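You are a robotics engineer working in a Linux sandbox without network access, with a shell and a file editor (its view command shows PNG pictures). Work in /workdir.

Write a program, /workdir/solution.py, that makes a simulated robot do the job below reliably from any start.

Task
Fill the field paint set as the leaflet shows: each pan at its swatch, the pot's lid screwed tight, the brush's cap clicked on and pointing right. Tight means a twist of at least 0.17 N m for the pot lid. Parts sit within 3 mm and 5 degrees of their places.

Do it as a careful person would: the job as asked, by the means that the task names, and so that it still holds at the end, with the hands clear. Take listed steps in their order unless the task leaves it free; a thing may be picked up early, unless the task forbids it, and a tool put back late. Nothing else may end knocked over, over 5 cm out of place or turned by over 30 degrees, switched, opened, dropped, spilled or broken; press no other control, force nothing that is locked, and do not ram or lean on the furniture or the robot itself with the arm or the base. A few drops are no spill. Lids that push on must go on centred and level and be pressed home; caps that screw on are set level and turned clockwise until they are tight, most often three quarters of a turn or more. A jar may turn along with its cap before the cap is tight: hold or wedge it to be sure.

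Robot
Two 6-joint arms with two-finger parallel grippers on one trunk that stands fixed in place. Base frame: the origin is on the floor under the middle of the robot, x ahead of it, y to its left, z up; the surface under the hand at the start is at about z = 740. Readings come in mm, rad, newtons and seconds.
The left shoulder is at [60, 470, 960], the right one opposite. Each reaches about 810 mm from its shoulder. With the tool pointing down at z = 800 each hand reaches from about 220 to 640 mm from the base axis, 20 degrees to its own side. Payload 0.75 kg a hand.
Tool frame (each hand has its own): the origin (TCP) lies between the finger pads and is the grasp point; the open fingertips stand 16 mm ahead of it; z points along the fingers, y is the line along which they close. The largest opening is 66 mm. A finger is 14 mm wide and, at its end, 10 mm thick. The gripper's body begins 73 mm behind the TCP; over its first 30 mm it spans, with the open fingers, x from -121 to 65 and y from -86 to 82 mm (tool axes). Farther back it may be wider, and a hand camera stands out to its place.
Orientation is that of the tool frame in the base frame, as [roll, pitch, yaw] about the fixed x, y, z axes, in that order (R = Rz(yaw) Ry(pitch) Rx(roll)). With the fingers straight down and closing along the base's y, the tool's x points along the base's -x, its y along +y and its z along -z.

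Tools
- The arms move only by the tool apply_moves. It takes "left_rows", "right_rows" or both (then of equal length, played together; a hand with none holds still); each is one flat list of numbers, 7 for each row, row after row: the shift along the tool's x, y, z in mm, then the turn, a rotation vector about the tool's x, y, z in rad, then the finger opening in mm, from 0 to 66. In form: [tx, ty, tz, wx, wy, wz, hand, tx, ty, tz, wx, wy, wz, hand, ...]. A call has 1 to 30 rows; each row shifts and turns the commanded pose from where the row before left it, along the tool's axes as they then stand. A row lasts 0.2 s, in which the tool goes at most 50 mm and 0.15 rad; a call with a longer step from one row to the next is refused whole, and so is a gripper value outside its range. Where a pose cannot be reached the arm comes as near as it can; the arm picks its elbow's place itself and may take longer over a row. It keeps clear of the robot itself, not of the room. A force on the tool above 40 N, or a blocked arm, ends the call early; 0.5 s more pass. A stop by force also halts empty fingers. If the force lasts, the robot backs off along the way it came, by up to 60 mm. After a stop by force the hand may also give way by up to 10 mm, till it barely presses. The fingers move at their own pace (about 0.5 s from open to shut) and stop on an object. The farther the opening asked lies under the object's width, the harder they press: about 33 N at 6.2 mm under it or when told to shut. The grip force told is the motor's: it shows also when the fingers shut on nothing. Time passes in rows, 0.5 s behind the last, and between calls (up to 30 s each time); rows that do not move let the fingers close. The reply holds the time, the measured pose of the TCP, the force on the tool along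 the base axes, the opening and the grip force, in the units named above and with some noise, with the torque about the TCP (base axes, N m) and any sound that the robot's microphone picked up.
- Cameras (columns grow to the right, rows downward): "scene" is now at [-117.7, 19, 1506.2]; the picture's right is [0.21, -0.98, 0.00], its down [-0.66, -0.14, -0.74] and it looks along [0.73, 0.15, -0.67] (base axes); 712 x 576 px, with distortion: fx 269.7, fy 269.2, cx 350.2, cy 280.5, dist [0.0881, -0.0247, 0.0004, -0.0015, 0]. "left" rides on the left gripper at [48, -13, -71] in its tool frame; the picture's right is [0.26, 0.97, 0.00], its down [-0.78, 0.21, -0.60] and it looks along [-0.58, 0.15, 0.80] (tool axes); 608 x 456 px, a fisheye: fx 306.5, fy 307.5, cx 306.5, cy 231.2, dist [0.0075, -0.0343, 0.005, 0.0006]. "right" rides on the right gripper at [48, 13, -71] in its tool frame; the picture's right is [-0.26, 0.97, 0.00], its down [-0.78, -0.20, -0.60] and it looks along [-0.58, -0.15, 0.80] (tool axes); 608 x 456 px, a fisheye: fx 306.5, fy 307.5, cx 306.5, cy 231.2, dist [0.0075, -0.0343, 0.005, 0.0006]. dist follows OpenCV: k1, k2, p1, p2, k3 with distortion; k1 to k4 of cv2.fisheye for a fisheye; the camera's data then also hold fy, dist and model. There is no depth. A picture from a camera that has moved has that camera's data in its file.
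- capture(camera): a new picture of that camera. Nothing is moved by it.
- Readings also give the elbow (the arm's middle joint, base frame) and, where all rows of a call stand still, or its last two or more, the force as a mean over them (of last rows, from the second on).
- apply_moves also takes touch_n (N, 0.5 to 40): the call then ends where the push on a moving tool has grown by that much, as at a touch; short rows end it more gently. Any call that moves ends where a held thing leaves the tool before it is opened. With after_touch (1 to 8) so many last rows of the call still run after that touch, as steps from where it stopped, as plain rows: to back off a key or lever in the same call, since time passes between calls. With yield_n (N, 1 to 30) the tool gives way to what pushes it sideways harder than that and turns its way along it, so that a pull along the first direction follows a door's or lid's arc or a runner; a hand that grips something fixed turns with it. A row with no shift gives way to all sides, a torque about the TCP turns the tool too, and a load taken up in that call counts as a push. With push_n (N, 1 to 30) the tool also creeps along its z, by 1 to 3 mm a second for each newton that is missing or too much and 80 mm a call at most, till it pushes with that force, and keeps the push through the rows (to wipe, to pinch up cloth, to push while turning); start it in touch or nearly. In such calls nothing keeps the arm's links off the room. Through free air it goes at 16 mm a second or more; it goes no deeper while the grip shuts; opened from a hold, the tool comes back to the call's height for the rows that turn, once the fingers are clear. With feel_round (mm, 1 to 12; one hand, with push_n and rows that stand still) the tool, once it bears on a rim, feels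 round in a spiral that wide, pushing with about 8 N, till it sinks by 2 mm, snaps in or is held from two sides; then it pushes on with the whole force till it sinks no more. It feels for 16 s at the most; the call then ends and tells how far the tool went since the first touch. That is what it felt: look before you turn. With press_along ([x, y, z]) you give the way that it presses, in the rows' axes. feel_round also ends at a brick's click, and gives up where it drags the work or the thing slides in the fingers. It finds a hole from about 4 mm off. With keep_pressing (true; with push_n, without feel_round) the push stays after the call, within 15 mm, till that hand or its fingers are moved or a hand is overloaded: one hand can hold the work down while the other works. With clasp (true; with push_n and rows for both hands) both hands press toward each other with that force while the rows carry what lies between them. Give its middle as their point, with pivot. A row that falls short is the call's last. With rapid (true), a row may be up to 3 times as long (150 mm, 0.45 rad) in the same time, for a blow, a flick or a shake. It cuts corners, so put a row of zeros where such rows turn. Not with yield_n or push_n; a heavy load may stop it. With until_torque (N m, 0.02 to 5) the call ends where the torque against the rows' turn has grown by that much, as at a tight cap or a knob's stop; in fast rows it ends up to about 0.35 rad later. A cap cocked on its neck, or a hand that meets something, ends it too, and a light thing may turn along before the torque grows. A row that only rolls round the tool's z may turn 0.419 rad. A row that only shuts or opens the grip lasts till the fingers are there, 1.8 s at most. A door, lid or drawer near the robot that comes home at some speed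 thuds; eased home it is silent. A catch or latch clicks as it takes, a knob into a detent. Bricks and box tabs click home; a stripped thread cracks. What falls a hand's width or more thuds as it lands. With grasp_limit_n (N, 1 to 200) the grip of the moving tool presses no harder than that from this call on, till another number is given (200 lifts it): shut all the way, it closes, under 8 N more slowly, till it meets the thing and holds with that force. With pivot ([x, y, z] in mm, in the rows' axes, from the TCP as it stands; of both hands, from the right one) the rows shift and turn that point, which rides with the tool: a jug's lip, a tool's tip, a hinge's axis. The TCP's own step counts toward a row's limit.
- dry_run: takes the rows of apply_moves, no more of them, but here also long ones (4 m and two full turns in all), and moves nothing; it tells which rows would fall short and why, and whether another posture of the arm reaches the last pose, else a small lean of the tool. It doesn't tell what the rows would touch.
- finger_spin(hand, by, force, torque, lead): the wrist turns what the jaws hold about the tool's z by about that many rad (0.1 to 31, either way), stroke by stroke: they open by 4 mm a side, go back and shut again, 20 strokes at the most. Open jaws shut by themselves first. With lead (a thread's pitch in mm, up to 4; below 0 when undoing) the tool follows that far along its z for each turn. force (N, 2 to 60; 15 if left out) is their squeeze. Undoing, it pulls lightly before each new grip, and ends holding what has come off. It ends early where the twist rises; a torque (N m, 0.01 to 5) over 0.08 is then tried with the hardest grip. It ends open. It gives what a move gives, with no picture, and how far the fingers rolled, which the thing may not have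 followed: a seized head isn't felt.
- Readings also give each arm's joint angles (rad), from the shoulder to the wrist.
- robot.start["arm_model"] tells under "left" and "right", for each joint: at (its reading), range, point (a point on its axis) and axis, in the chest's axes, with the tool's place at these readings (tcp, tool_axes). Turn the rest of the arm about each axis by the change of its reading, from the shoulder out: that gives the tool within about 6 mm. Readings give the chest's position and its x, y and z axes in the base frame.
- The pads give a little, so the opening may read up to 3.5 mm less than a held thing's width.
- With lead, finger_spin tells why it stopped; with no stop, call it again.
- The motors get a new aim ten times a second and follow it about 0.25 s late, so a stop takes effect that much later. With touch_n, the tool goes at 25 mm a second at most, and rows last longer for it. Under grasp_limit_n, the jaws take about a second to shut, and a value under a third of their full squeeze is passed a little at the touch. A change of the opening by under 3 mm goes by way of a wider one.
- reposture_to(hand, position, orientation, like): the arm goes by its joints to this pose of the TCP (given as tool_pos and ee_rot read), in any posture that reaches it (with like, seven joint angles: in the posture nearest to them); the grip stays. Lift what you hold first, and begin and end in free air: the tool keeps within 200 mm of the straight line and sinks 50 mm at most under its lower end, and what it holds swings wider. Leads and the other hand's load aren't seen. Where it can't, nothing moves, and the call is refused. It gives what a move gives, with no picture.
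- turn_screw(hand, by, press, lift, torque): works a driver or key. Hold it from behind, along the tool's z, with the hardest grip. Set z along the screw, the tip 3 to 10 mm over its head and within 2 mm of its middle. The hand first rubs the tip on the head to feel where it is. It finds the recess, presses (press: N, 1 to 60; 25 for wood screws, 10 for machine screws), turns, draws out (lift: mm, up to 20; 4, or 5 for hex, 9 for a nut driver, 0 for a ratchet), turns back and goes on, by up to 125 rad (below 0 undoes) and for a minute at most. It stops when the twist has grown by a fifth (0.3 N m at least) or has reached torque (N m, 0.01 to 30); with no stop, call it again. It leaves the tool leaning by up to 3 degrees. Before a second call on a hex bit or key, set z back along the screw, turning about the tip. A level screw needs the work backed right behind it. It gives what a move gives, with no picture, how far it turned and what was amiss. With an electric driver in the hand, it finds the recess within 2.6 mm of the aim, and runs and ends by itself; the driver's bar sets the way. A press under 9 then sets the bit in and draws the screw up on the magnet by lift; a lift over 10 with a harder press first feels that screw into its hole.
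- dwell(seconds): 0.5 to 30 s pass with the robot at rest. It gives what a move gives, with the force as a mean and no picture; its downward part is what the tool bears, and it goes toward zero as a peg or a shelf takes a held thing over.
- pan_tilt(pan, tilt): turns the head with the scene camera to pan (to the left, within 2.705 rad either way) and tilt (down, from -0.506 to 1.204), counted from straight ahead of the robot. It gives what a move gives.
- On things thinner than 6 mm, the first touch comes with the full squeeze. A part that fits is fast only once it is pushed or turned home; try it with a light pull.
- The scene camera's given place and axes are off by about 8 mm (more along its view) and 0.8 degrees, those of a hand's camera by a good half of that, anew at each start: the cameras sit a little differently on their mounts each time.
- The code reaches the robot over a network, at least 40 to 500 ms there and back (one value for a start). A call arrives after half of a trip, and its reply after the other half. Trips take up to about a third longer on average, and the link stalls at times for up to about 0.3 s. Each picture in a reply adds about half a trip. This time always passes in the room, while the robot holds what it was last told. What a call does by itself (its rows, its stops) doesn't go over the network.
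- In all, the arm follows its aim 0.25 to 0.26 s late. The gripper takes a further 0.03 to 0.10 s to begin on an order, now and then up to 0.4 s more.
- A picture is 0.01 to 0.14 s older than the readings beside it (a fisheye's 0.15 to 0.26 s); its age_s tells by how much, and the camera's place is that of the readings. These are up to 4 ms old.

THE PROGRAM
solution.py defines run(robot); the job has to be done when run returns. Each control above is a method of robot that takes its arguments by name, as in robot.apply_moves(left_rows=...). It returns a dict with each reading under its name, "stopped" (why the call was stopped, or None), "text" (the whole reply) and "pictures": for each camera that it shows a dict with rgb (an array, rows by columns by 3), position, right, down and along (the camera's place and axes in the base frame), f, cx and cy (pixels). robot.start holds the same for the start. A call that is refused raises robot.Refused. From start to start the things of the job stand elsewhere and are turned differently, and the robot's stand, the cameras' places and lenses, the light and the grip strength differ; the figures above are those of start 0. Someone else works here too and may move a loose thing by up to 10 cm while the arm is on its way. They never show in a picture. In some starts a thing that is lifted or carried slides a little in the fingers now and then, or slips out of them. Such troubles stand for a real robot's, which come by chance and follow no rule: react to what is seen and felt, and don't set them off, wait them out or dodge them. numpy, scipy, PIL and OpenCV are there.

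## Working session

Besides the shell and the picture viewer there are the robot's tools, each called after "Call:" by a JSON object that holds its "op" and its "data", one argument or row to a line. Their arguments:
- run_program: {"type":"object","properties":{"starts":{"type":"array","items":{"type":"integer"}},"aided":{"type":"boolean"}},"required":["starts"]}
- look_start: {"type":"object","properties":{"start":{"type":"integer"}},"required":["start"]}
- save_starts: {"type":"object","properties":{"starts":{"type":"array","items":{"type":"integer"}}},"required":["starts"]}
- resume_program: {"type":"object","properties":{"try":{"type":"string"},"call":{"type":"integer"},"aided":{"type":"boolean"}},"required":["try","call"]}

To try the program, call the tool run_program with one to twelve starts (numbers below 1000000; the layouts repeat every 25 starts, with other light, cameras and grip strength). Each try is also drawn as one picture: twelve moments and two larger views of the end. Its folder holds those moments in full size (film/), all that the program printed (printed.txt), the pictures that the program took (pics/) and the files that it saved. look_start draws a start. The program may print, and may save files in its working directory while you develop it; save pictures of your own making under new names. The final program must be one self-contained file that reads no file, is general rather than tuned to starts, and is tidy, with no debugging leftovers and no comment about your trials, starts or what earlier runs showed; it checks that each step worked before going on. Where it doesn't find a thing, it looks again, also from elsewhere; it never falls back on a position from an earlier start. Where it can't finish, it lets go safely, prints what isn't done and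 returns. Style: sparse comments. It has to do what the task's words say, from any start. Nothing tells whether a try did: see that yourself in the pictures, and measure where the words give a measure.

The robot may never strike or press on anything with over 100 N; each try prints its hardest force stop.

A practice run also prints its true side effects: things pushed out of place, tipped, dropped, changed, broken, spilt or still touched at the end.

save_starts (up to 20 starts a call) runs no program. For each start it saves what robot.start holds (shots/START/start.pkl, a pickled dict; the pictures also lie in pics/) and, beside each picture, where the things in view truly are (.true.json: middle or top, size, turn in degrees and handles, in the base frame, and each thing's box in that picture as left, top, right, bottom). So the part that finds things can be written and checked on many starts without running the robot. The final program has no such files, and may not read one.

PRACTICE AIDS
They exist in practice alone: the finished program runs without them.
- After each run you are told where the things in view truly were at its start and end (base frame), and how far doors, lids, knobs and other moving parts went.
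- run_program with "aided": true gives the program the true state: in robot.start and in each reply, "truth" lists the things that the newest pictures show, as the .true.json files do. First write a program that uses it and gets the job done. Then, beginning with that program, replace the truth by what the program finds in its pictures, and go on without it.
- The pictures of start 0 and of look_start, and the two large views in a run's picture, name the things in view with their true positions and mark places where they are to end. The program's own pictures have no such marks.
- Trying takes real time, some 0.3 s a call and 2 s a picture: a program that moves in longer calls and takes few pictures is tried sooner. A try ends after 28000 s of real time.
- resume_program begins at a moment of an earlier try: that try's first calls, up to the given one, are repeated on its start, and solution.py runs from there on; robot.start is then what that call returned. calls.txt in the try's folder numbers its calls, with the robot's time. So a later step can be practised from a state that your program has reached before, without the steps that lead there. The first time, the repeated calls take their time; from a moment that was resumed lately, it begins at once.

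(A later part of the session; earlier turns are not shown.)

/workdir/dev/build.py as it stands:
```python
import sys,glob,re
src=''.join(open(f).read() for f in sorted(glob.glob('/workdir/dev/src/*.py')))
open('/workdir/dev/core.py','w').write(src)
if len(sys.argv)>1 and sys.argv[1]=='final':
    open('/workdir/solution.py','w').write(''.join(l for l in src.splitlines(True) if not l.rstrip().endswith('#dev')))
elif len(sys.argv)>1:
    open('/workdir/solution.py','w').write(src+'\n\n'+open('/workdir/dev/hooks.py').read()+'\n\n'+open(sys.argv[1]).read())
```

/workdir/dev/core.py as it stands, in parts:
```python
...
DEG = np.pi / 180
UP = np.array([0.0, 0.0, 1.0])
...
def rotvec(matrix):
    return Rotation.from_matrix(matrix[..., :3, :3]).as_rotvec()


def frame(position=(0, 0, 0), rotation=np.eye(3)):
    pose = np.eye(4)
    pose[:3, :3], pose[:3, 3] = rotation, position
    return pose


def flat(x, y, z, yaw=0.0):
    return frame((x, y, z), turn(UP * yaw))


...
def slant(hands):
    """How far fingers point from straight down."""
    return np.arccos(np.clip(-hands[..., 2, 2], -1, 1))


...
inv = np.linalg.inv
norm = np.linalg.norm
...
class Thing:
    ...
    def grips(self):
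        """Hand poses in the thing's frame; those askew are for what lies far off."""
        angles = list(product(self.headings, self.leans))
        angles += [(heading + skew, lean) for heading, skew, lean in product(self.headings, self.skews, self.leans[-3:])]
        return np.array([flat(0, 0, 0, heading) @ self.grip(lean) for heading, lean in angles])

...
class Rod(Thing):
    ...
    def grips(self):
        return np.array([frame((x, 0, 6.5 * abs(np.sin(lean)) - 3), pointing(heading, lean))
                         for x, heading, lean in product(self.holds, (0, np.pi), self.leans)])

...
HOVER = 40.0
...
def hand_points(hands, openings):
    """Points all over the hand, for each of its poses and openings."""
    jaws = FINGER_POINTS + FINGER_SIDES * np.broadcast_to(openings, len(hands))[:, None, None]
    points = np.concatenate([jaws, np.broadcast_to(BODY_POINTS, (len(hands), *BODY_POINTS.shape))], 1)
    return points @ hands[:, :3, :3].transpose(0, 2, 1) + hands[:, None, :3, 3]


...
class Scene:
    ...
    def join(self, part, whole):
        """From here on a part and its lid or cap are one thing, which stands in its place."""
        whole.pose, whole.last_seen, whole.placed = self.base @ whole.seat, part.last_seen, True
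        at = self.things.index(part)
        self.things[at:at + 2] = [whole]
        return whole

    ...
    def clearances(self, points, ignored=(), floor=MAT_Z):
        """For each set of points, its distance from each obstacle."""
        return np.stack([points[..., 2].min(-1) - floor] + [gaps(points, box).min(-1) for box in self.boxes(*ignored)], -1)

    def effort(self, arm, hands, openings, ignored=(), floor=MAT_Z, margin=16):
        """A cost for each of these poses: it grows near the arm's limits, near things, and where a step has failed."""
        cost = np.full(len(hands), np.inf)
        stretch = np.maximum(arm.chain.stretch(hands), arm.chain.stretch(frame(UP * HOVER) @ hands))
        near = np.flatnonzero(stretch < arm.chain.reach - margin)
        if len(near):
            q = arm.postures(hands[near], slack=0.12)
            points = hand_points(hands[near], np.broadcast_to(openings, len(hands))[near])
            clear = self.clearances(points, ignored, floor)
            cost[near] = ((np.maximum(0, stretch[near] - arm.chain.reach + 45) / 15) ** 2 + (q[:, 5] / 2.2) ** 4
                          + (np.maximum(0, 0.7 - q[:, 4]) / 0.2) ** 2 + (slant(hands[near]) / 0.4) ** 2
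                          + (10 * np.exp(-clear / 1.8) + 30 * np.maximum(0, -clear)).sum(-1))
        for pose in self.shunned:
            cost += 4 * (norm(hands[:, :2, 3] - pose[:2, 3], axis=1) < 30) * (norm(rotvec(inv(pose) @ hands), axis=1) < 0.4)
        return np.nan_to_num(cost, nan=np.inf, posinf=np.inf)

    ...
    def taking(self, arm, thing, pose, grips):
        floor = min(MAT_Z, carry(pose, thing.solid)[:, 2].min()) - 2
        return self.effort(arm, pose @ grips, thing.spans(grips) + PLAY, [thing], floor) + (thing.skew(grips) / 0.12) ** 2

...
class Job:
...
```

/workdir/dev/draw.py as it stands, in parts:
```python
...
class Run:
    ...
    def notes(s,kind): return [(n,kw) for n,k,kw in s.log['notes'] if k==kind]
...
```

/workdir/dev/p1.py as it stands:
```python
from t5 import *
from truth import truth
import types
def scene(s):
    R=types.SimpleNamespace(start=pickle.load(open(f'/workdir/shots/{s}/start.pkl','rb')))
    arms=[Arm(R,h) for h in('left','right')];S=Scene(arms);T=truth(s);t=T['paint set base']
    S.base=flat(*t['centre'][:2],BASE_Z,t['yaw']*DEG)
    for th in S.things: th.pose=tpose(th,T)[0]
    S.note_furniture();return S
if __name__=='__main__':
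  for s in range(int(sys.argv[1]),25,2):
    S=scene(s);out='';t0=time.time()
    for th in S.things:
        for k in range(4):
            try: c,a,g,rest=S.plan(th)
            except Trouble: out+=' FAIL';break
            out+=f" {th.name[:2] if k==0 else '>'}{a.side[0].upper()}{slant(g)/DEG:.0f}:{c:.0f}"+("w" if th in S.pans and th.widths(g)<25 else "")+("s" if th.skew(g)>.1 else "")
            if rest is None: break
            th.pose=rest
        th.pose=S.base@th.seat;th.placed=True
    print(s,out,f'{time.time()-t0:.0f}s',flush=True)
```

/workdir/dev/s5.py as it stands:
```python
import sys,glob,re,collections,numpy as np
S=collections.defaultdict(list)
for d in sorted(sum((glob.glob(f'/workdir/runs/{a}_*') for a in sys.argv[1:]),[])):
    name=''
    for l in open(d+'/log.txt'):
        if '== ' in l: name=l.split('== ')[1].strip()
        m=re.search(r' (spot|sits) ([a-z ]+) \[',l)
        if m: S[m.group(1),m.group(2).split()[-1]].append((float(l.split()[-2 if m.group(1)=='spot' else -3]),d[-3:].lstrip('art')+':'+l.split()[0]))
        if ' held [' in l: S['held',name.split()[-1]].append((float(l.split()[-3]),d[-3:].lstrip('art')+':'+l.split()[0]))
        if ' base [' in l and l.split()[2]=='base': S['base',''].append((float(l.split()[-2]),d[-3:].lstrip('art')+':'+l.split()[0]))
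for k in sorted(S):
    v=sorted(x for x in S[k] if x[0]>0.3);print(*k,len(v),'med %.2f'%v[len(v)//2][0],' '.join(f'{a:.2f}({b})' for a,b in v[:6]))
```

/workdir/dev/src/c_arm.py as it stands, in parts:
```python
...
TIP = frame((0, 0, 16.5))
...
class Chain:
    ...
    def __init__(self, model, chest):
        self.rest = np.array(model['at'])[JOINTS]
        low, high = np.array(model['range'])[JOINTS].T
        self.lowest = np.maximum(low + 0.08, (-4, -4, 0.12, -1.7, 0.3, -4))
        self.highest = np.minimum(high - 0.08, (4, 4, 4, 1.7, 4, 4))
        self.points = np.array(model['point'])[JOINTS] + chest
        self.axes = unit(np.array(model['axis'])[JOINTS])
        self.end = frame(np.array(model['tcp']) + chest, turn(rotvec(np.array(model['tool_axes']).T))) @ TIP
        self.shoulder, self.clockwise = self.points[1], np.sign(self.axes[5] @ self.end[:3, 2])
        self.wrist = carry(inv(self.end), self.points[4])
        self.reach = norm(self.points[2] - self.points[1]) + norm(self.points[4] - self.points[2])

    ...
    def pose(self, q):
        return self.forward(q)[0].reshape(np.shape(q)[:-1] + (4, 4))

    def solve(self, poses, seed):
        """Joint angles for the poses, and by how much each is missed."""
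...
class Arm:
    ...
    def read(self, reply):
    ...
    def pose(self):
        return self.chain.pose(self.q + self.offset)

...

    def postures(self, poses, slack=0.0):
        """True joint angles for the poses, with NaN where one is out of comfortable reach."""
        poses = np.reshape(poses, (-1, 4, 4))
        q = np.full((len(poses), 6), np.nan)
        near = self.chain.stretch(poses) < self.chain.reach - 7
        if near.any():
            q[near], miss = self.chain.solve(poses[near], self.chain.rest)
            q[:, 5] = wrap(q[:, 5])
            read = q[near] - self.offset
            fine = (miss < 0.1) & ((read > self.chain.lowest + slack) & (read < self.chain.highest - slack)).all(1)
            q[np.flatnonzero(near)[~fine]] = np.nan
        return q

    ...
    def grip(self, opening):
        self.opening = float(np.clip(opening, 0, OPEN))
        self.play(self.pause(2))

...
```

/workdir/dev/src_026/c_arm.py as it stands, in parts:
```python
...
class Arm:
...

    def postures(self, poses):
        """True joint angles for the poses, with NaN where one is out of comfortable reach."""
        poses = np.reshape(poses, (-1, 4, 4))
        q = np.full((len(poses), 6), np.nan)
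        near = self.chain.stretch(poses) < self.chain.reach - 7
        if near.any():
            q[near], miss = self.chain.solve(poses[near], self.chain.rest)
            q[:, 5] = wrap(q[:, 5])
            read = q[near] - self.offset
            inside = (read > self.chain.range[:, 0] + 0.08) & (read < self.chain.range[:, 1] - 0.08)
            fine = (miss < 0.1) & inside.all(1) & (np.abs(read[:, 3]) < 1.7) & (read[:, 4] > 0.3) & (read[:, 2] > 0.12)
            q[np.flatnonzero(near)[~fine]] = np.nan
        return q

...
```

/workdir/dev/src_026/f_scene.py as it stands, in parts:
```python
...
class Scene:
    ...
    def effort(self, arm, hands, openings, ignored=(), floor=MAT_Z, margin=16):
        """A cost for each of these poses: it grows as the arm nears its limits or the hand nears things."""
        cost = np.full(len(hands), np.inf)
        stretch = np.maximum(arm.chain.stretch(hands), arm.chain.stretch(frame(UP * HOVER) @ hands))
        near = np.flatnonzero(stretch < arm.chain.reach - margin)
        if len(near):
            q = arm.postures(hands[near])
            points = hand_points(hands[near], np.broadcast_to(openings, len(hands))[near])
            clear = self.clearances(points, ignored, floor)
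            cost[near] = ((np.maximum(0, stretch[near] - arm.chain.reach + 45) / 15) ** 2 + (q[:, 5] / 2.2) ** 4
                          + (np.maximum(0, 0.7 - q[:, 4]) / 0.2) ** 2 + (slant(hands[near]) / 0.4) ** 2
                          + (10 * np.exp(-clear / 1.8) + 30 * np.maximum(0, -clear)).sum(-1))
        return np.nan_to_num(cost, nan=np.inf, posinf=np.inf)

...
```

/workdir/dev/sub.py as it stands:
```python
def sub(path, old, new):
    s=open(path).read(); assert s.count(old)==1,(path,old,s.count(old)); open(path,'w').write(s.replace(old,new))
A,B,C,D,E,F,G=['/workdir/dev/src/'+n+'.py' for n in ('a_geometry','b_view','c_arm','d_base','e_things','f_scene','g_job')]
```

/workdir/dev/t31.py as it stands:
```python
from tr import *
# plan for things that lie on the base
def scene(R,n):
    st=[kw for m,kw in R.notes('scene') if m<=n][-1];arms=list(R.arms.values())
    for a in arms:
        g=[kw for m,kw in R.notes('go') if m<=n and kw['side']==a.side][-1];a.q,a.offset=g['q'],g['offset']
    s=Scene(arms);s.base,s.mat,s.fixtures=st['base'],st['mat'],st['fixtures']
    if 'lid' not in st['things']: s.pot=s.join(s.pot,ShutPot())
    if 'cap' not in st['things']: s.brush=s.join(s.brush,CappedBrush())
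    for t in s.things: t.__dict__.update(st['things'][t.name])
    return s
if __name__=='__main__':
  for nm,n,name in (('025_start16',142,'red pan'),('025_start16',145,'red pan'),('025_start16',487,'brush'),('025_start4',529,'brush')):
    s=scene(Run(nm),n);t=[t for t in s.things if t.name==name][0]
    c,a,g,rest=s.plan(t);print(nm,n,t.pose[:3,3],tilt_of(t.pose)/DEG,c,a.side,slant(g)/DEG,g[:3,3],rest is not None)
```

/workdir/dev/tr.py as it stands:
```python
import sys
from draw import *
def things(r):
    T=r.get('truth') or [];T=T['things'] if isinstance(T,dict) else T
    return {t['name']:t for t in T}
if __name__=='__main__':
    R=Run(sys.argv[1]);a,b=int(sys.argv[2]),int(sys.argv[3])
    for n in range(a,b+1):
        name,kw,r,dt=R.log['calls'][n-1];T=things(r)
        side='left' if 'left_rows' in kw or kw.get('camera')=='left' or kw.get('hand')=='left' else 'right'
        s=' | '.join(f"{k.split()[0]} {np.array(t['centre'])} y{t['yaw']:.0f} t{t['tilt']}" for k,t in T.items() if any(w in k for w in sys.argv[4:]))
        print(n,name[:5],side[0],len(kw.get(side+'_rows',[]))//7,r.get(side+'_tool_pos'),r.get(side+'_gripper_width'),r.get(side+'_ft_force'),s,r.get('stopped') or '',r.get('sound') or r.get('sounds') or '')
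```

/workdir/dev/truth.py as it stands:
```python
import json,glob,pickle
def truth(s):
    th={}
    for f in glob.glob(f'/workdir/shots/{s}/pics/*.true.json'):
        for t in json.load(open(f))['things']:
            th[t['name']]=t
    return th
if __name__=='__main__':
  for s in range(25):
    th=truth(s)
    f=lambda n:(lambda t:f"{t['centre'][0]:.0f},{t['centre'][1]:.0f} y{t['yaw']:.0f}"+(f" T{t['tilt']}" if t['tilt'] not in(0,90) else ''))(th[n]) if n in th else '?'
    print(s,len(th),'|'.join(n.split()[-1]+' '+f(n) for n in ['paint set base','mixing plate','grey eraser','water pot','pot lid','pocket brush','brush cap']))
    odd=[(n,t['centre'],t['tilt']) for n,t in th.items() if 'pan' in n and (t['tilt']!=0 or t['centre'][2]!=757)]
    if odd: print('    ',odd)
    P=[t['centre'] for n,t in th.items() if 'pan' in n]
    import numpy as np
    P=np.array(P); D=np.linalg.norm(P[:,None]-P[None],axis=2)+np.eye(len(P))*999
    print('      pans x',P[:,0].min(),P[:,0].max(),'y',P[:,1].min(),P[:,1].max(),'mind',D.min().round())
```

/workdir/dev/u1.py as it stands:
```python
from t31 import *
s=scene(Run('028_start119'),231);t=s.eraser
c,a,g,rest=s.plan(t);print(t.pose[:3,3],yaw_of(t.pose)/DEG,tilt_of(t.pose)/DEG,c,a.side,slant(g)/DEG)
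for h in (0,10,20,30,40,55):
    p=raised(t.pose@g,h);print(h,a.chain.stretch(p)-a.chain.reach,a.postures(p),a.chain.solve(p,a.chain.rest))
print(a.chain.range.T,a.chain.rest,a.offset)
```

```bash
cd /workdir/dev; export OMP_NUM_THREADS=1 OPENBLAS_NUM_THREADS=1; cat > e1.py <<'EOF'
from sub import *
sub(C,'def postures(self, poses, slack=0.0):','def postures(self, poses):')
sub(C,'((read > self.chain.lowest + slack) & (read < self.chain.highest - slack))','((read > self.chain.lowest) & (read < self.chain.highest))')
sub(F,'''        stretch = np.maximum(arm.chain.stretch(hands), arm.chain.stretch(frame(UP * HOVER) @ hands))
''','''        above = frame(UP * HOVER) @ hands
        stretch = np.maximum(arm.chain.stretch(hands), arm.chain.stretch(above))
''')
sub(F,'''            q = arm.postures(hands[near], slack=0.12)
''','''            q = arm.postures(hands[near])
            q[np.isnan(arm.postures(above[near]))] = np.nan
''')
EOF
python e1.py; python build.py; timeout 100 python u1.py 2>&1 | head -2; (timeout 560 python p1.py 0 > o1.txt 2>&1 &) ; timeout 560 python p1.py 1 > o2.txt 2>&1; sleep 20; cat o1.txt o2.txt | sort -n | cut -c1-220
```

```text
[ 593.38 -271.92  739.17] 19.305869566657034 8.810594189444856 8.14607515575355 right 15.999999999999972
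0 -116.30226692675149 [[ 0.41  0.79  1.46 -0.26  0.53 -2.89]] (array([ 0.41,  0.79,  1.46, -0.26,  0.53,  3.39]), array([0.]))
0  yeL24:14w orL31:11 reL24:14w >L8:4 piR8:14 >L16:6 puL24:8 blR24:17w >L16:6 teL8:4 grL45:49ws >L8:4 brL8:5 erR38:17 miL8:3 poR0:2 liR0:3 brL0:3 caL0:14 >L0:6 26s
1  yeL38:26s >L8:3 orR31:10 reL31:22s >L8:4 piR16:8 puR24:7 blR16:7 teL16:6 grR38:19w >R8:4 brL24:9 erR8:3 miL0:4 poR0:3 liR0:3 brL0:3 caL0:20 >L24:13 16s
2  yeR38:22w >L8:5 orR16:5 reL31:12 piR8:4 puR16:4 blR24:7 teL24:11 grR8:4 brR31:10 erR8:3 miL0:3 poR8:3 liR0:3 brL16:4 caL0:19 >R24:10 10s
3  yeL31:13 orR24:7 reL24:8 piR16:4 puR16:4 blR24:15w >R8:4 teL16:6 grR31:16w >R8:4 brL24:10 erR8:3 miL0:3 poR0:3 liR0:3 brL8:4 caL0:26 >L31:18 16s
4  yeR45:21w >R8:3 orR16:5 reL16:17w >R16:5 piR8:4 puR16:7 blR16:5 teL16:5 grR31:17w >R8:4 brL24:7 erL31:23s >R8:4 miL0:19 >L31:12 poR0:3 liR0:3 brL24:9 caL0:14 >L8:6 24s
5  yeL31:12 orL24:10 reL24:14w >L8:4 piR8:15 >L16:6 puL24:11 blR24:6 teL0:5 grL31:14 brL8:6 erR8:4 miL0:3 poR0:3 liR0:3 brL0:3 caL0:15 >L8:8 15s
6  yeL45:20 >L8:4 orR31:9 reL16:8 piR16:5 puR24:6 blR24:7 teL8:5 grR38:16 brL24:8 erR8:3 miL8:3 poR0:3 liR0:3 brL0:3 caL0:20 >L24:12 14s
7  yeL38:18 >L8:3 orR24:8 reL24:8 piR16:5 puR24:6 blR24:6 teL8:5 grR38:18w >R8:4 brL16:7 erR16:4 miL8:3 poR0:2 liR0:3 brL0:3 caL0:20 >L24:13 15s
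8  yeR24:13w orR16:4 reL31:12 piR8:4 puR8:5 blR8:4 teL16:7 grR16:14w >R8:4 brR24:6 erR8:3 miL0:3 poR8:3 liR0:3 brL8:4 caL0:18 >R24:8 15s
9  yeR24:11w orR8:4 reR31:12 piR8:4 puR8:4 blR8:4 teL16:7 grR24:6 brR16:5 erR8:3 miL16:4 poR0:3 liR0:3 brL8:4 caL0:17 >R16:8 9s
10  yeL45:27s >L8:4 orR24:7 reL24:9 piR16:4 puR24:15w >R8:4 blR16:4 teL16:6 grR38:18w >R8:4 brL24:11 erR8:3 miL8:3 poR0:3 liR0:3 brL8:4 caL0:23 >R31:14 18s
11  yeL38:26s >L8:3 orR31:10 reL24:10 piR16:6 puL31:12 blR16:12w >R8:4 teL16:6 grR38:19w >R8:4 brR31:10 erR8:3 miL8:3 poR0:2 liR0:3 brL0:4 caL0:20 >L24:13 18s
12  yeR24:13w orR16:4 reL31:15w >L8:4 piR8:4 puR8:4 blR8:4 teL16:6 grR16:9 brR24:6 erR8:3 miL45:29s >L16:4 poR8:3 liR0:3 brL8:4 caL0:18 >R24:8 17s
13  yeR24:12w orR16:5 reL24:10 piR8:4 puR8:4 blR8:4 teL16:6 grR24:14w >R8:4 brR24:6 erR8:3 miL0:3 poR0:3 liR0:3 brL8:4 caL0:17 >R16:8 15s
14  yeL24:11 orR0:17 >R31:10 reL16:8 piR16:6 puR24:6 blR24:14w >R8:4 teL8:6 grL38:21w >L16:6 brL24:8 erR8:4 miL0:3 poR0:3 liR0:3 brL0:3 caL0:20 >L24:13 20s
15  yeR38:15 orR24:7 reL38:18w >L0:5 piR16:5 puR24:5 blR8:4 teL24:8 grR24:9 brL31:15 erR8:4 miL0:4 poR0:3 liR0:3 brL8:4 caL0:25 >L31:18 12s
16  yeL38:26s >L8:4 orR31:11 reL31:16w >L0:4 piR16:6 puR24:7 blR24:6 teL16:11 grR24:5 brL24:9 erR8:3 miL0:3 poR0:3 liR0:3 brL0:3 caL0:20 >L24:13 12s
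17  yeL38:25s >L8:3 orR31:9 reL31:16w >L8:4 piR16:5 puR24:7 blR16:5 teL16:6 grR24:8 brL24:9 erR8:3 miL8:4 poR0:3 liR0:3 brL8:4 caL0:26 >L31:18 15s
18  yeR45:42ws >R38:16 orR31:10 reL31:14 piR16:5 puR24:9 blR16:4 teL16:6 grR24:6 brL24:11 erR24:5 miL0:3 poR0:3 liR0:3 brL0:3 caL0:20 >L24:12 16s
19  yeR31:12 orR16:4 reR38:15 piR8:4 puR8:4 blR8:4 teR24:7 grR24:6 brR24:6 erR31:25s >R8:4 miL8:3 poR0:3 liR0:3 brL8:4 caL0:18 >R24:9 19s
20  yeL24:14w orR31:11 reL24:14w >L8:4 piR24:6 puR16:6 blR31:16w >R8:4 teL8:4 grR38:18w >R8:4 brL8:5 erR8:3 miL0:3 poR0:3 liR0:3 brL0:3 caL0:17 >L16:10 22s
21  yeR31:19w orR16:5 reL38:18w >L0:5 piR8:4 puR16:4 blR8:6 teL16:8 grR16:12w >R8:4 brR24:9 erR16:7 miL8:4 poR0:3 liR0:3 brL8:4 caL0:18 >R24:9 14s
23  yeL38:26s >L8:4 orR24:6 reL31:13 piR16:5 puR24:6 blR24:5 teL16:6 grR31:17w >R8:4 brL24:10 erR8:3 miL0:3 poR8:3 liR0:3 brL8:4 caL0:22 >R31:13 16s
```

```bash
cd /workdir/dev; export OMP_NUM_THREADS=1 OPENBLAS_NUM_THREADS=1; cat > u9.py <<'EOF'
from tr import *
for d in sorted(glob.glob('/workdir/runs/02[3568]_*')):
    try: R=Run(d.split('/')[-1])
    except Exception: continue
    last={};out=[]
    for n,c in enumerate(R.log['calls']):
        T=things(c[2])
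        for k,t in T.items():
            p=np.array(t['centre'],float)
            if k in last and abs(p[2]-last[k][0][2])<12 and p[2]<768 and norm(p-last[k][0])>15 and n-last[k][1]<3:
                out.append(f"{n} {k.split()[0]} {last[k][0].astype(int)}->{p.astype(int)} y{last[k][2]:.0f}->{t['yaw']:.0f} t{t['tilt']}")
            last[k]=p,n,t['yaw']
    print(d[-12:],' | '.join(out))
EOF
timeout 300 python u9.py | cut -c1-250; cat > u10.py <<'EOF'
from p1 import *
S=scene(1);th=S.pans[0]
for t in S.things: t.pose=None
S.fixtures=[]
G=th.grips()
for y in (-300,-200,-100,-50,0,50,100):
    row=''
    for x in (580,590,600,610,620,630,640,660):
        c=[min(S.taking(a,th,flat(x,y,757.5,yaw*DEG),G).min() for a in S.arms) for yaw in range(0,90,15)]
        row+=f' {x}:{np.mean(np.array(c)<70):.1f}'
    print(y,row)
EOF
timeout 250 python u10.py
```

```text
s/023_start0 
/023_start13 
/023_start16 
s/023_start3 94 pink [ 550 -160  757]->[ 455 -167  757] y-24->-24 t0
s/023_start4 
s/023_start8 
s/025_start0 
/025_start13 
/025_start16 
/025_start18 
/025_start24 55 paint [390  40 760]->[387 -17 760] y-90->-89 t0
s/025_start3 70 orange [ 508 -126  757]->[ 504 -180  757] y1->-1 t0
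s/025_start4 
s/025_start8 
026_start101 39 yellow [585  16 757]->[593  46 757] y-81->-79 t0
026_start102 62 yellow [487  80 757]->[557  70 757] y158->157 t0
026_start105 
026_start106 120 pink [ 519 -188  757]->[ 571 -135  757] y-19->-29 t0
026_start107 
026_start109 
026_start110 
026_start111 
026_start112 
026_start114 
026_start115 61 purple [533 -42 757]->[577 -13 757] y-149->-158 t0
026_start117 
028_start100 
028_start103 259 mixing [484 263 756]->[506 314 747] y34->30 t0
028_start104 
028_start108 197 green [551 -80 757]->[465 -94 757] y-34->-26 t0
028_start113 
028_start116 
028_start118 147 pink [ 514 -185  757]->[ 435 -159  757] y-15->-14 t0
028_start119 
028_start120 77 red [536 102 757]->[512  39 757] y-103->-83 t0
028_start121 98 red [570  18 757]->[555  89 757] y-105->-97 t0
028_start122 
028_start123 
-300  580:1.0 590:1.0 600:1.0 610:1.0 620:1.0 630:1.0 640:1.0 660:1.0
-200  580:1.0 590:1.0 600:1.0 610:1.0 620:1.0 630:1.0 640:1.0 660:1.0
-100  580:1.0 590:1.0 600:1.0 610:1.0 620:1.0 630:1.0 640:1.0 660:1.0
-50  580:1.0 590:1.0 600:1.0 610:1.0 620:1.0 630:1.0 640:1.0 660:0.0
0  580:1.0 590:1.0 600:1.0 610:0.8 620:0.0 630:0.0 640:0.0 660:0.0
50  580:1.0 590:1.0 600:1.0 610:1.0 620:1.0 630:1.0 640:1.0 660:0.0
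100  580:1.0 590:1.0 600:1.0 610:1.0 620:1.0 630:1.0 640:1.0 660:1.0
```

```bash
cd /workdir/dev; export OMP_NUM_THREADS=1 OPENBLAS_NUM_THREADS=1; cat > u10.py <<'EOF'
from p1 import *
S=scene(1);th=S.pans[0]
for t in S.things: t.pose=None
S.fixtures=[]
def grips(leans,skews): return np.array([flat(0,0,0,h+s*DEG)@th.grip(l*DEG) for h,s,l in product(th.headings,skews,leans)])
for lab,G in (('now',th.grips()),('+52',grips((31,38,45,52),(-26,-13,0,13,26))),('+60',grips((31,38,45,52,60),(-26,-13,0,13,26))),('fine',grips(range(31,53,3),range(-28,29,7)))):
  for y in (0,25):
    row=''
    for x in (600,610,615,620,630,640,650):
        c=np.array([min(S.taking(a,th,flat(x,y,757.5,yaw*DEG),G).min() for a in S.arms) for yaw in range(0,90,10)])
        row+=f' {x}:{np.mean(c<70):.1f}/{np.median(c):.0f}'
    print(lab,y,row)
a=S.arms[0];G=grips(range(31,62,3),range(-28,29,7));H=flat(620,0,757.5,0)@G;q,m=a.chain.solve(H,a.chain.rest);st=a.chain.stretch(H)-a.chain.reach
for i in np.argsort(st)[:60:4]: print(round(slant(H[i])/DEG),st[i].round(),q[i],S.clearances(hand_points(H[i:i+1],40),[th],749).min().round(1))
EOF
timeout 250 python u10.py
```

```text
now 0  600:1.0/9 610:0.9/11 615:0.0/inf 620:0.0/inf 630:0.0/inf 640:0.0/inf 650:0.0/inf
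now 25  600:1.0/4 610:1.0/5 615:1.0/7 620:1.0/9 630:0.8/20 640:0.0/inf 650:0.0/inf
+52 0  600:1.0/7 610:1.0/11 615:0.2/inf 620:0.0/inf 630:0.0/inf 640:0.0/inf 650:0.0/inf
+52 25  600:1.0/4 610:1.0/5 615:1.0/7 620:1.0/7 630:0.9/12 640:0.0/inf 650:0.0/inf
+60 0  600:1.0/7 610:1.0/11 615:0.2/inf 620:0.0/inf 630:0.0/inf 640:0.0/inf 650:0.0/inf
+60 25  600:1.0/4 610:1.0/5 615:1.0/7 620:1.0/7 630:0.9/12 640:0.0/inf 650:0.0/inf
fine 0  600:1.0/6 610:1.0/9 615:1.0/10 620:0.0/inf 630:0.0/inf 640:0.0/inf 650:0.0/inf
fine 25  600:1.0/4 610:1.0/5 615:1.0/6 620:1.0/6 630:1.0/9 640:0.0/inf 650:0.0/inf
61 -46.0 [ 0.77  1.15  0.98 -1.7   0.25  1.84] -1.6
58 -35.0 [ 0.8   1.18  0.88 -1.27  0.38  1.49] 3.8
58 -31.0 [ 0.58  1.2   0.84  1.23  0.45 -1.48] 3.8
52 -26.0 [ 0.79  1.19  0.79 -0.85  0.45  1.07] 10.5
46 -21.0 [ 0.75  1.19  0.73 -0.42  0.48  0.56] 10.5
49 -17.0 [ 0.6   1.23  0.68  0.72  0.56 -0.97] 10.5
43 -14.0 [ 0.75  1.22  0.63 -0.33  0.58  0.47] 10.5
46 -12.0 [ 0.6   1.26  0.59  0.59  0.64 -0.84] 10.5
49 -7.0 [ 0.57  1.31  0.5   0.74  0.73 -1.05] 10.5
43 -5.0 [ 0.61  1.31  0.46  0.48  0.74 -0.72] 10.5
55 -2.0 [ 0.53  1.42  0.35  0.91  0.84 -1.25] 9.3
37 1.0 [ 0.74  1.33  0.37 -0.2   0.82  0.34] 10.5
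43 4.0 [ 0.58  1.42  0.23  0.52  0.91 -0.82] 10.5
37 6.0 [ 0.77  1.27  0.49 -0.32  0.79  0.55] 10.5
34 10.0 [ 0.74  1.27  0.47 -0.18  0.83  0.33] 10.5
```

```bash
cd /workdir/dev; export OMP_NUM_THREADS=1 OPENBLAS_NUM_THREADS=1; cat > u11.py <<'EOF'
from tr import *
X=[]
for d in sorted(glob.glob('/workdir/runs/02[568]_*')):
    try: R=Run(d.split('/')[-1])
    except Exception: continue
    for n,g in R.notes('go'):
        t=R.log['calls'][n-1][2]['text']
        if g['aim'][1]>1.1 or 'short' in t or 'reach' in t: X.append((g['aim'][1],d[-12:],n,g['aim'],(g['q']-g['aim'])*1e3,[l for l in t.split('\n') if 'short' in l or 'reach' in l]))
X.sort(key=lambda x:-x[0])
for x in X[:14]: print(*x[1:])
print(len(X),[x[1:3]+x[5:] for x in X if x[5]][:5])
EOF
timeout 250 python u11.py | cut -c1-400
```

```text
026_start105 246 [ 0.6   1.14  0.71  0.44  0.91 -0.82] [ 1.19 -6.1  12.93 -0.11 -5.87 -2.19] []
026_start115 133 [ 0.77  1.14  0.7  -0.24  0.81  0.55] [-0.08 -1.9  -1.13  1.68  1.35 -3.64] []
026_start115 135 [ 0.77  1.14  0.7  -0.24  0.81  0.55] [ -0.68  -6.42  13.69  -1.61 -14.16   1.37] []
028_start100 232 [ 0.76  1.14  0.76 -0.27  0.61  0.48] [-0.23 -1.2  -4.43  8.82 -0.53 -9.17] []
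028_start100 234 [ 0.76  1.14  0.76 -0.27  0.61  0.48] [ 0.96  4.64 -6.15 -0.04 -0.15 -0.25] []
028_start100 291 [ 0.81  1.14  0.77 -0.61  0.94  1.26] [ 1.66  2.53 -9.61 -0.86  6.91 -0.17] []
028_start100 292 [ 0.81  1.14  0.77 -0.61  0.94  1.26] [ 1.06  1.17 -9.15  2.52 -0.17 -1.42] []
028_start100 293 [ 0.81  1.14  0.77 -0.61  0.94  1.26] [ -4.05  -2.79   3.58   0.38 -10.96   1.33] []
028_start100 289 [ 0.81  1.14  0.77 -0.61  0.94  1.26] [-1.44 -1.94 -4.01  4.36  0.93  1.4 ] []
028_start116 45 [ 0.58  1.14  0.83  0.76  0.68 -1.13] [ 0.74  1.15 -7.61 -9.24  0.31 13.43] []
028_start116 47 [ 0.58  1.14  0.83  0.76  0.68 -1.13] [-0.39  5.37 -1.03 -5.45  2.01  1.57] []
028_start116 48 [ 0.58  1.14  0.83  0.76  0.68 -1.13] [-1.77  4.11 -6.91  1.37  3.26  0.33] []
028_start100 226 [ 0.76  1.14  0.76 -0.27  0.61  0.48] [ 0.26 -5.95 -1.55  0.82 -2.62 -1.45] []
026_start111 211 [ 0.85  1.14  0.77 -0.68  0.8   1.14] [ 0.36 -3.45  7.22  4.45 -6.74 -4.08] []
112 []
```

```bash
cd /workdir/dev; export OMP_NUM_THREADS=1 OPENBLAS_NUM_THREADS=1; cat > x15.py <<'EOF'
@logged
def run(robot):
    job=Job(robot);arm=job.arms[0]
    for q1 in (1.17,1.19,1.205,1.215):
        q=np.array([0.77,q1,0.66,-0.3,0.6,0.5]);p=arm.chain.pose(q)
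        step=inv(arm.chain.pose(arm.q)@inv(TIP))@p@inv(TIP)
        r=robot.dry_run(left_rows=[*map(float,step[:3,3]),*map(float,rotvec(step)),66.0])
        print(q1,p[:3,3],r['text'][:400])
EOF
python build.py x15.py
```

```text
(no output)
```

Call:
{"op": "run_program", "data": {
  "starts": [1],
  "aided": true
}}

```text
start 1: the program ran to its end; ended at 1 s after 4 calls; force stops 0; side effects: none; picture: runs/029_start1/film.png
truly, at the start (base frame, mm): paint set base middle [390.0, -10.0, 760.0], turned -90.0 degrees; yellow full pan middle [585.0, 16.0, 757.0], turned -81.0 degrees; orange full pan middle [520.0, -62.0, 757.0], turned -81.0 degrees; red full pan middle [587.0, 82.0, 757.0], turned -74.0 degrees; pink full pan middle [446.0, -156.0, 757.0], turned 17.0 degrees; purple full pan middle [520.0, -10.0, 757.0], turned -104.0 degrees; blue full pan middle [570.0, -158.0, 757.0], turned -40.0 degrees; teal full pan middle [520.0, 94.0, 757.0], turned -81.0 degrees; green full pan middle [585.0, -36.0, 757.0], turned -86.0 degrees; brown full pan middle [520.0, 42.0, 757.0], turned -86.0 degrees; mixing plate middle [547.0, 215.0, 758.0], turned 85.0 degrees; grey eraser middle [540.0, -267.0, 758.0], turned 165.0 degrees; water pot middle [319.0, -225.0, 771.0], turned 109.0 degrees; pocket brush middle [378.0, 149.0, 765.0], turned -90.0 degrees; pot lid middle [414.0, -255.0, 757.0], turned -45.0 degrees; brush cap middle [372.0, 214.0, 765.0], turned -90.0 degrees
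truly, at the end (base frame, mm): paint set base middle [390.0, -10.0, 760.0], turned -90.0 degrees; yellow full pan middle [585.0, 16.0, 757.0], turned -81.0 degrees; orange full pan middle [520.0, -62.0, 757.0], turned -81.0 degrees; red full pan middle [587.0, 82.0, 757.0], turned -74.0 degrees; pink full pan middle [446.0, -156.0, 757.0], turned 17.0 degrees; purple full pan middle [520.0, -10.0, 757.0], turned -104.0 degrees; blue full pan middle [570.0, -158.0, 757.0], turned -40.0 degrees; teal full pan middle [520.0, 94.0, 757.0], turned -81.0 degrees; green full pan middle [585.0, -36.0, 757.0], turned -86.0 degrees; brown full pan middle [520.0, 42.0, 757.0], turned -86.0 degrees; mixing plate middle [547.0, 215.0, 758.0], turned 85.0 degrees; grey eraser middle [540.0, -267.0, 758.0], turned 165.0 degrees; water pot middle [319.0, -225.0, 771.0], turned 109.0 degrees; pocket brush middle [378.0, 149.0, 765.0], turned -90.0 degrees; pot lid middle [414.0, -255.0, 757.0], turned -45.0 degrees; brush cap middle [372.0, 214.0, 765.0], turned -90.0 degrees
1.17 [610.73 -13.76 786.98] every row is in reach
1.19 [608.14 -11.25 772.38] every row is in reach
1.205 [606.06  -9.23 761.47] every row is in reach
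1.215 [604.61  -7.82 754.22] every row is in reach
```

```bash
cd /workdir/dev; export OMP_NUM_THREADS=1 OPENBLAS_NUM_THREADS=1; cat > e1.py <<'EOF'
from sub import *
sub(C,'low + 0.08','low + 0.04');sub(C,'high - 0.08','high - 0.04')
EOF
python e1.py; python build.py; timeout 200 python u10.py | head -2; timeout 300 python d1.py 028 pot | cut -c1-150; timeout 60 python s5.py 028 | cut -c1-200
```

```text
now 0  600:1.0/6 610:1.0/10 615:0.9/11 620:0.9/21 630:0.0/inf 640:0.0/inf 650:0.0/inf
now 25  600:1.0/4 610:1.0/5 615:1.0/6 620:1.0/6 630:1.0/10 640:0.8/21 650:0.0/inf
28_start100 pot t0 3/5 133,187
28_start103 pot t0 2/3 18
28_start104 pot t0 5/5 
28_start108 pot t0 1/1 
28_start113 pot t0 2/2 
28_start116 pot t0 3/3 
28_start118 pot t0 6/6 
28_start119 pot t0 1/2 18
28_start120 pot t0 1/3 7,18
28_start121 pot t0 1/1 
28_start122 pot t0 1/1 
28_start123 pot t0 2/2 
base  517 med 0.90 0.64(116:277) 0.65(104:285) 0.68(119:221) 0.68(119:229) 0.69(116:229) 0.69(116:281)
held brush 24 med 0.86 0.70(104:461) 0.71(104:459) 0.77(116:449) 0.78(120:398) 0.79(108:402) 0.81(118:459)
held cap 36 med 0.94 0.79(116:478) 0.83(103:409) 0.85(103:411) 0.86(116:480) 0.87(100:485) 0.88(118:488)
held eraser 27 med 0.95 0.77(100:298) 0.82(103:245) 0.84(113:230) 0.84(118:305) 0.85(104:301) 0.85(122:306)
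held lid 33 med 0.95 0.79(118:371) 0.79(120:322) 0.82(122:363) 0.84(104:377) 0.86(116:374) 0.88(120:320)
held pan 250 med 0.92 0.63(113:63) 0.67(104:71) 0.67(122:106) 0.73(103:206) 0.73(104:246) 0.73(108:88)
held plate 27 med 0.82 0.70(104:337) 0.73(104:340) 0.74(108:267) 0.74(123:286) 0.77(103:268) 0.77(120:280)
held pot 60 med 0.83 0.69(103:287) 0.71(116:417) 0.72(116:356) 0.73(116:354) 0.74(116:430) 0.74(120:299)
sits brush 26 med 0.84 0.37(108:465) 0.60(123:482) 0.72(123:425) 0.76(116:512) 0.77(119:359) 0.79(113:390)
sits cap 12 med 0.84 0.73(119:402) 0.74(108:446) 0.77(113:429) 0.78(122:486) 0.82(103:422) 0.82(118:501)
sits eraser 24 med 0.90 0.62(116:300) 0.75(100:514) 0.78(104:519) 0.79(118:314) 0.81(113:447) 0.82(123:278)
sits lid 49 med 0.86 0.73(100:370) 0.78(104:409) 0.78(121:416) 0.80(104:396) 0.80(104:420) 0.80(108:349)
sits pan 218 med 1.00 0.95(118:517) 0.97(120:455) 1.00(100:115) 1.00(100:149) 1.00(100:169) 1.00(100:203)
sits plate 25 med 0.97 0.60(113:264) 0.81(104:519) 0.84(104:349) 0.86(119:418) 0.90(121:546) 0.92(118:517)
sits pot 37 med 0.94 0.81(104:521) 0.86(120:388) 0.87(104:450) 0.87(118:449) 0.89(120:311) 0.89(122:432)
spot brush 12 med 0.94 0.79(104:454) 0.90(108:395) 0.93(113:377) 0.93(119:346) 0.94(116:442) 0.94(121:475)
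spot cap 48 med 0.95 0.81(119:361) 0.89(103:390) 0.89(104:469) 0.89(108:410) 0.89(123:427) 0.90(120:406)
spot eraser 16 med 0.93 0.78(120:253) 0.84(104:296) 0.86(122:299) 0.88(104:311) 0.88(108:240) 0.92(100:287)
spot lid 14 med 1.00 0.95(120:313) 0.97(122:358) 0.99(100:353) 0.99(103:300) 0.99(104:370) 0.99(118:361)
spot pan 158 med 1.00 0.68(121:78) 0.73(119:168) 0.92(104:78) 0.97(100:230) 0.97(100:244) 0.97(119:42)
spot plate 14 med 0.98 0.90(116:330) 0.94(104:330) 0.96(113:245) 0.97(119:234) 0.97(120:272) 0.98(108:260)
spot pot 23 med 0.86 0.68(119:253) 0.69(104:352) 0.71(118:339) 0.72(113:286) 0.74(121:337) 0.77(120:294)
```

```bash
cd /workdir/dev; grep -H "STOPPED\|slipped\|not made out" ../runs/02[3-8]*/log.txt | grep -v "torque" | cut -c9-190; export OMP_NUM_THREADS=1 OPENBLAS_NUM_THREADS=1; cat > u12.py <<'EOF'
import glob,re,numpy as np
for d in sorted(glob.glob('/workdir/runs/02[3568]_*')):
    L=open(d+'/log.txt').read().split('\n');out=[];k=0
    for l in L:
        if '== ' in l: name=l.split('== ')[1];k=0
        if ' held ' in l:
            k+=1;a,b=[np.array(x.split(),float) for x in re.findall(r'\[([^\]]*)\]',l)]
            if np.linalg.norm(a)>(3.2 if k==1 else 2) or np.linalg.norm(b)>8: out.append(f'{l[:3]} {name.split()[0]}#{k} {a} {np.linalg.norm(b):.0f}')
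    print(d[-12:],' | '.join(out))
EOF
python u12.py | cut -c1-260
```

```text
023_start13/log.txt:429 1985s STOPPED apply_moves stopped in row 1 (right hand): the force on the tool passed its limit at 40 N (the readings are from after the stop); the commanded 
023_start3/log.txt:360 1188s STOPPED apply_moves stopped in row 19 (left hand): the held thing left the tool; the commanded pose is now the measured one
023_start3/log.txt:387 1296s STOPPED apply_moves stopped in row 13 (left hand): the held thing left the tool; the commanded pose is now the measured one
023_start3/log.txt:440 1523s STOPPED apply_moves stopped in row 13 (left hand): the held thing left the tool; the commanded pose is now the measured one
023_start3/log.txt:467 1646s STOPPED apply_moves stopped in row 14 (left hand): the held thing left the tool; the commanded pose is now the measured one
023_start3/log.txt:523 1873s STOPPED apply_moves stopped in row 19 (left hand): the held thing left the tool; the commanded pose is now the measured one
024_start13/log.txt:160  827s STOPPED apply_moves stopped in row 3 (right hand): the force on the tool passed its limit at 40 N (the readings are from after the stop) (hand on the ot
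026_start111/log.txt:302 1322s STOPPED apply_moves stopped in row 8 (left hand): the held thing left the tool; the commanded pose is now the measured one
026_start117/log.txt:393 1571s STOPPED apply_moves stopped in row 8 (left hand): the held thing left the tool; the commanded pose is now the measured one
s/023_start0  54 yellow#1 [-2.52  0.64  3.98] 3
/023_start13  64 yellow#1 [-2.04  0.03  3.42] 4 | 102 red#1 [-2.52  0.12  2.01] 2 | 189 green#1 [-2.55 -0.49  2.72] 3 | 328 brush#1 [ 0.73 -0.35 -3.17] 1
/023_start16  52 yellow#1 [-4.65  0.43  5.12] 2 |  83 yellow#2 [-1.18 -0.13  1.79] 2 |  99 yellow#2 [-1.27 -0.1   2.1 ] 3 | 113 yellow#1 [-3.1  -0.03  0.88] 7 | 129 yellow#2 [-1.2  -0.07  2.2 ] 2 | 145 yellow#2 [-1.46 -0.08  2.09] 3Traceback (most recent call last):
  File "/workdir/dev/u12.py", line 7, in <module>
    k+=1;a,b=[np.array(x.split(),float) for x in re.findall(r'\[([^\]]*)\]',l)]
         ^^^
ValueError: not enough values to unpack (expected 2, got 0)
```

```bash
cd /workdir/dev; export OMP_NUM_THREADS=1 OPENBLAS_NUM_THREADS=1; sed -i "s/if ' held ' in l:/if '    held ' in l:/; s/02\[3568\]/02[68]/" u12.py; python u12.py | cut -c1-260; timeout 100 python tr.py 026_start111 296 303 plate | cut -c1-150;  timeout 100 python tr.py 026_start117 384 394 plate | cut -c1-150; timeout 100 python tr.py 023_start3 354 361 plate pot | cut -c1-190
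```

```text
026_start101 595 brush#1 [-0.85 -0.37 -3.17] 1
026_start102 
026_start105 286 eraser#1 [ 0.83  0.11 -4.13] 11
026_start106 
026_start107 
026_start109 
026_start110 
026_start111  44 yellow#1 [-3.57  0.07  3.15] 3
026_start112 289 mixing#1 [-6.16  0.36  4.2 ] 3 | 310 mixing#2 [0.97 0.09 3.97] 1 | 404 pot#3 [ 3.52  1.17 -1.58] 8
026_start114 
026_start115 
026_start117  58 yellow#1 [-3.29  0.06 -0.3 ] 3 | 232 green#1 [-3.1  -0.08  1.01] 2 | 389 mixing#2 [-0.17  0.07  5.85] 1
028_start100 
028_start103 
028_start104 
028_start108 
028_start113 382 brush#1 [ 1.85 -0.24 -3.42] 1
028_start116 307 eraser#1 [ 1.76  0.13 -3.19] 5
028_start118 
028_start119 173 teal#1 [-1.07 -0.17 -5.28] 2
028_start120 258 eraser#1 [ 0.2   0.11 -3.48] 7 | 367 pot#2 [ 3.1   0.72 -1.38] 7
028_start121 
028_start122  49 yellow#2 [1.86 0.04 1.06] 1 |  60 yellow#3 [-0.41  0.17 -1.69] 11 | 306 eraser#1 [ 0.5  -0.15 -3.88] 8 | 308 eraser#2 [-1.93  0.03  3.19] 10
028_start123 267 eraser#1 [ 1.38 -0.06 -3.66] 2 | 417 brush#1 [ 1.41 -0.33 -3.68] 0
296 captu l 0 None None None mixing [335. 303. 754.] y129 t8  
297 apply l 5 [337.2, 301.4, 785.3] 57.0 [-0.1, -0.5, 1.9] mixing [335. 303. 754.] y129 t8  
298 apply l 7 [337.0, 302.0, 771.8] 57.0 [1.1, -1.1, 2.0] mixing [335. 303. 754.] y129 t8  
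299 apply l 2 [336.7, 302.3, 771.5] 47.1 [0.8, -0.1, 4.9] mixing [335. 303. 753.] y129 t8  
300 apply l 8 [335.5, 302.7, 795.7] 47.1 [-0.4, -1.5, -3.7] mixing [334. 304. 777.] y129 t8  
301 captu l 0 None None None mixing [334. 304. 777.] y129 t8  
302 apply l 18 [334.7, 231.4, 812.1] 33.7 [3.4, -1.8, -1.3] mixing [335. 307. 753.] y135 t8 stopped in row 8 (left hand): the held thing left the tool
303 apply l 2 [334.2, 231.7, 812.3] 40.0 [3.6, -2.2, -2.4] mixing [335. 307. 753.] y135 t8  
384 apply l 7 [584.5, 258.9, 774.8] 56.8 [1.2, -1.1, 1.2] mixing [584. 262. 758.] y66 t0  
385 apply l 2 [584.3, 259.0, 774.5] 46.9 [-3.8, 1.0, 2.3] mixing [585. 262. 758.] y66 t0  
386 apply l 8 [584.1, 259.7, 796.8] 46.9 [-1.0, -0.4, -3.9] mixing [584. 263. 780.] y66 t0  
387 captu l 0 None None None mixing [585. 262. 780.] y66 t0  
388 apply l 27 [349.8, 45.1, 817.0] 46.9 [-3.1, 3.3, 0.1] mixing [357.  53. 793.] y-89 t6  
389 captu l 0 None None None mixing [357.  53. 793.] y-89 t6  
390 apply l 5 [350.0, 43.2, 804.5] 46.9 [-2.0, 4.2, 1.2] mixing [357.  51. 780.] y-88 t6  
391 apply l 5 [350.5, 42.1, 800.0] 46.9 [-2.6, 3.0, 0.1] mixing [358.  50. 776.] y-88 t6  
392 apply l 8 [349.3, 44.0, 798.6] 46.9 [4.0, -5.1, -1.5] mixing [356.  52. 775.] y-88 t6  
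393 apply l 8 [349.4, 45.3, 800.4] 34.0 [0.3, 1.2, 0.9] mixing [350.  52. 776.] y-87 t12 stopped in row 8 (left hand): the held thing left the tool; t
394 apply l 2 [349.4, 45.2, 800.4] 39.9 [0.9, 0.7, -0.5] mixing [352.  52. 771.] y-87 t0  
354 apply r 24 [409.7, -98.8, 878.4] 42.6 [1.5, 0.6, 1.5] mixing [357.  40. 771.] y-91 t0 | water [413. -80. 860.] y-138 t46 | pot [413. -92. 871.] y70 t46  
355 captu r 0 None None None mixing [357.  40. 771.] y-91 t0 | water [413. -80. 860.] y-138 t46 | pot [413. -92. 871.] y70 t46  
356 apply l 19 [417.1, 4.7, 944.1] 66.1 [1.1, -1.3, 1.7] mixing [357.  40. 771.] y-91 t0 | water [413. -81. 858.] y-138 t46 | pot [413. -93. 870.] y70 t46  
357 apply l 8 [419.8, -41.9, 896.4] 66.1 [-3.7, 4.1, 0.6] mixing [357.  40. 771.] y-91 t0 | water [412. -81. 858.] y-138 t46 | pot [413. -93. 869.] y70 t46  
358 apply l 9 [421.3, -67.0, 872.9] 66.1 [-3.7, 4.0, 1.3] mixing [357.  40. 771.] y-91 t0 | water [412. -81. 857.] y-138 t46 | pot [413. -93. 869.] y70 t46  
359 apply l 2 [421.5, -67.2, 872.3] 39.6 [-1.5, 3.4, -0.1] mixing [357.  40. 771.] y-91 t0 | water [412. -82. 857.] y-138 t46 | pot [413. -94. 869.] y70 t46  
360 apply r 29 [412.3, -107.4, 867.5] 42.3 [-0.3, 0.6, -0.3] mixing [357.  40. 771.] y-91 t0 | water [417. -89. 849.] y170 t42 | pot [ 416. -100.  861.] y-7 t42 stopped in row 19 (left hand)
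361 apply l 2 [427.6, -65.1, 874.0] 65.8 [0.0, -0.1, -0.1] mixing [357.  40. 771.] y-91 t0 | water [418. -89. 849.] y170 t42 | pot [ 417. -100.  861.] y-7 t42  
```

```bash
cd /workdir/dev; cat src/a_geometry.py; python build.py final; cat > lint.py <<'EOF'
import ast,re,builtins
s=open('/workdir/solution.py').read();t=ast.parse(s)
from collections import Counter
words=Counter(re.findall(r'[A-Za-z_]\w*',re.sub(r'""".*?"""','',s,flags=re.S)))
defs=set();loads=set();stores=set();aload=set();astore=set()
for n in ast.walk(t):
    if isinstance(n,(ast.FunctionDef,ast.ClassDef)): defs.add(n.name)
    if isinstance(n,ast.Name): (loads if isinstance(n.ctx,ast.Load) else stores).add(n.id)
    if isinstance(n,ast.Attribute): (aload if isinstance(n.ctx,ast.Load) else astore).add(n.attr)
    if isinstance(n,ast.alias): stores.add((n.asname or n.name))
    if isinstance(n,ast.arg): stores.add(n.arg)
    if isinstance(n,ast.ExceptHandler) and n.name: stores.add(n.name)
print('unused',[d for d in defs|stores|astore if d not in loads and d not in aload])
print('undefined',[d for d in loads if d not in stores|defs and not hasattr(builtins,d)])
for f in ast.walk(t):
    if isinstance(f,ast.FunctionDef):
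        st={n.id for n in ast.walk(f) if isinstance(n,ast.Name) and isinstance(n.ctx,ast.Store)}|{h.name for h in ast.walk(f) if isinstance(h,ast.ExceptHandler) and h.name}
        ld={n.id for n in ast.walk(f) if isinstance(n,ast.Name) and isinstance(n.ctx,ast.Load)}
        if st-ld-{'_'}: print(f.name,st-ld-{'_'})
print('long',[(i+1,len(l)) for i,l in enumerate(s.split('\n')) if len(l)>130]);print(len(s.split('\n')),'lines')
EOF
python lint.py
```

```text
"""Fills the field paint set: pans, eraser, mixing plate, pot and lid, brush and cap.

Lengths are in mm and poses are 4x4 matrices in the robot's base frame. A hand's pose is that
of its fingertips, and a thing's pose is that of its middle.
"""
from functools import cached_property
from itertools import chain, product

import cv2
import numpy as np
from scipy.optimize import least_squares
from scipy.spatial.transform import Rotation

DEG = np.pi / 180
UP = np.array([0.0, 0.0, 1.0])
TABLE_Z, MAT_Z, BASE_Z = 740.0, 751.0, 769.0
FIELD = (190.0, 700.0), (-480.0, 520.0)


def say(*a): pass  #dev
def note(*a, **k): pass  #dev
class Trouble(Exception):
    """A step did not go as meant."""


# ---------------------------------------------------------------- geometry

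def turn(vector):
    return Rotation.from_rotvec(vector).as_matrix()


def rotvec(matrix):
    return Rotation.from_matrix(matrix[..., :3, :3]).as_rotvec()


def frame(position=(0, 0, 0), rotation=np.eye(3)):
    pose = np.eye(4)
    pose[:3, :3], pose[:3, 3] = rotation, position
    return pose


def flat(x, y, z, yaw=0.0):
    return frame((x, y, z), turn(UP * yaw))


def shifted(pose, shift):
    return frame(pose[:3, 3] + shift, pose[:3, :3])


def raised(pose, height):
    return shifted(pose, UP * height)


def carry(pose, points):
    return np.asarray(points, float) @ pose[:3, :3].T + pose[:3, 3]


def yaw_of(pose):
    return np.arctan2(pose[1, 0] - pose[0, 1], pose[0, 0] + pose[1, 1])


def tilt_of(pose):
    return np.arccos(np.clip(pose[2, 2], -1, 1))


def slant(hands):
    """How far fingers point from straight down."""
    return np.arccos(np.clip(-hands[..., 2, 2], -1, 1))


def wrap(angle, period=2 * np.pi):
    return (angle + period / 2) % period - period / 2


def unit(vector):
    return vector / (np.linalg.norm(vector, axis=-1, keepdims=True) + 1e-12)


def apart(a, b):
    return np.linalg.norm(a[:2, 3] - b[:2, 3])


def alike(a, b, distance, angle):
    return norm(a[:3, 3] - b[:3, 3]) < distance and norm(rotvec(inv(a) @ b)) < angle


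def pointing(heading, lean=0.0, roll=0.0):
    """Fingers down with the camera looking toward heading; a lean swings the tips that way."""
    return Rotation.from_euler('xyz', [roll, -lean, heading]).as_matrix() @ np.diag([-1.0, 1, -1])


def corners(size):
    return np.array(list(product((-0.5, 0.5), repeat=3))) * size


inv = np.linalg.inv
norm = np.linalg.normTraceback (most recent call last):
  File "/workdir/dev/lint.py", line 2, in <module>
    s=open('/workdir/solution.py').read();t=ast.parse(s)
                                            ~~~~~~~~~^^^
    return compile(source, filename, mode, flags,
                   _feature_version=feature_version, optimize=optimize)
  File "<unknown>", line 1992
    if arm.load:
IndentationError: expected an indented block after 'except' statement on line 1991
```

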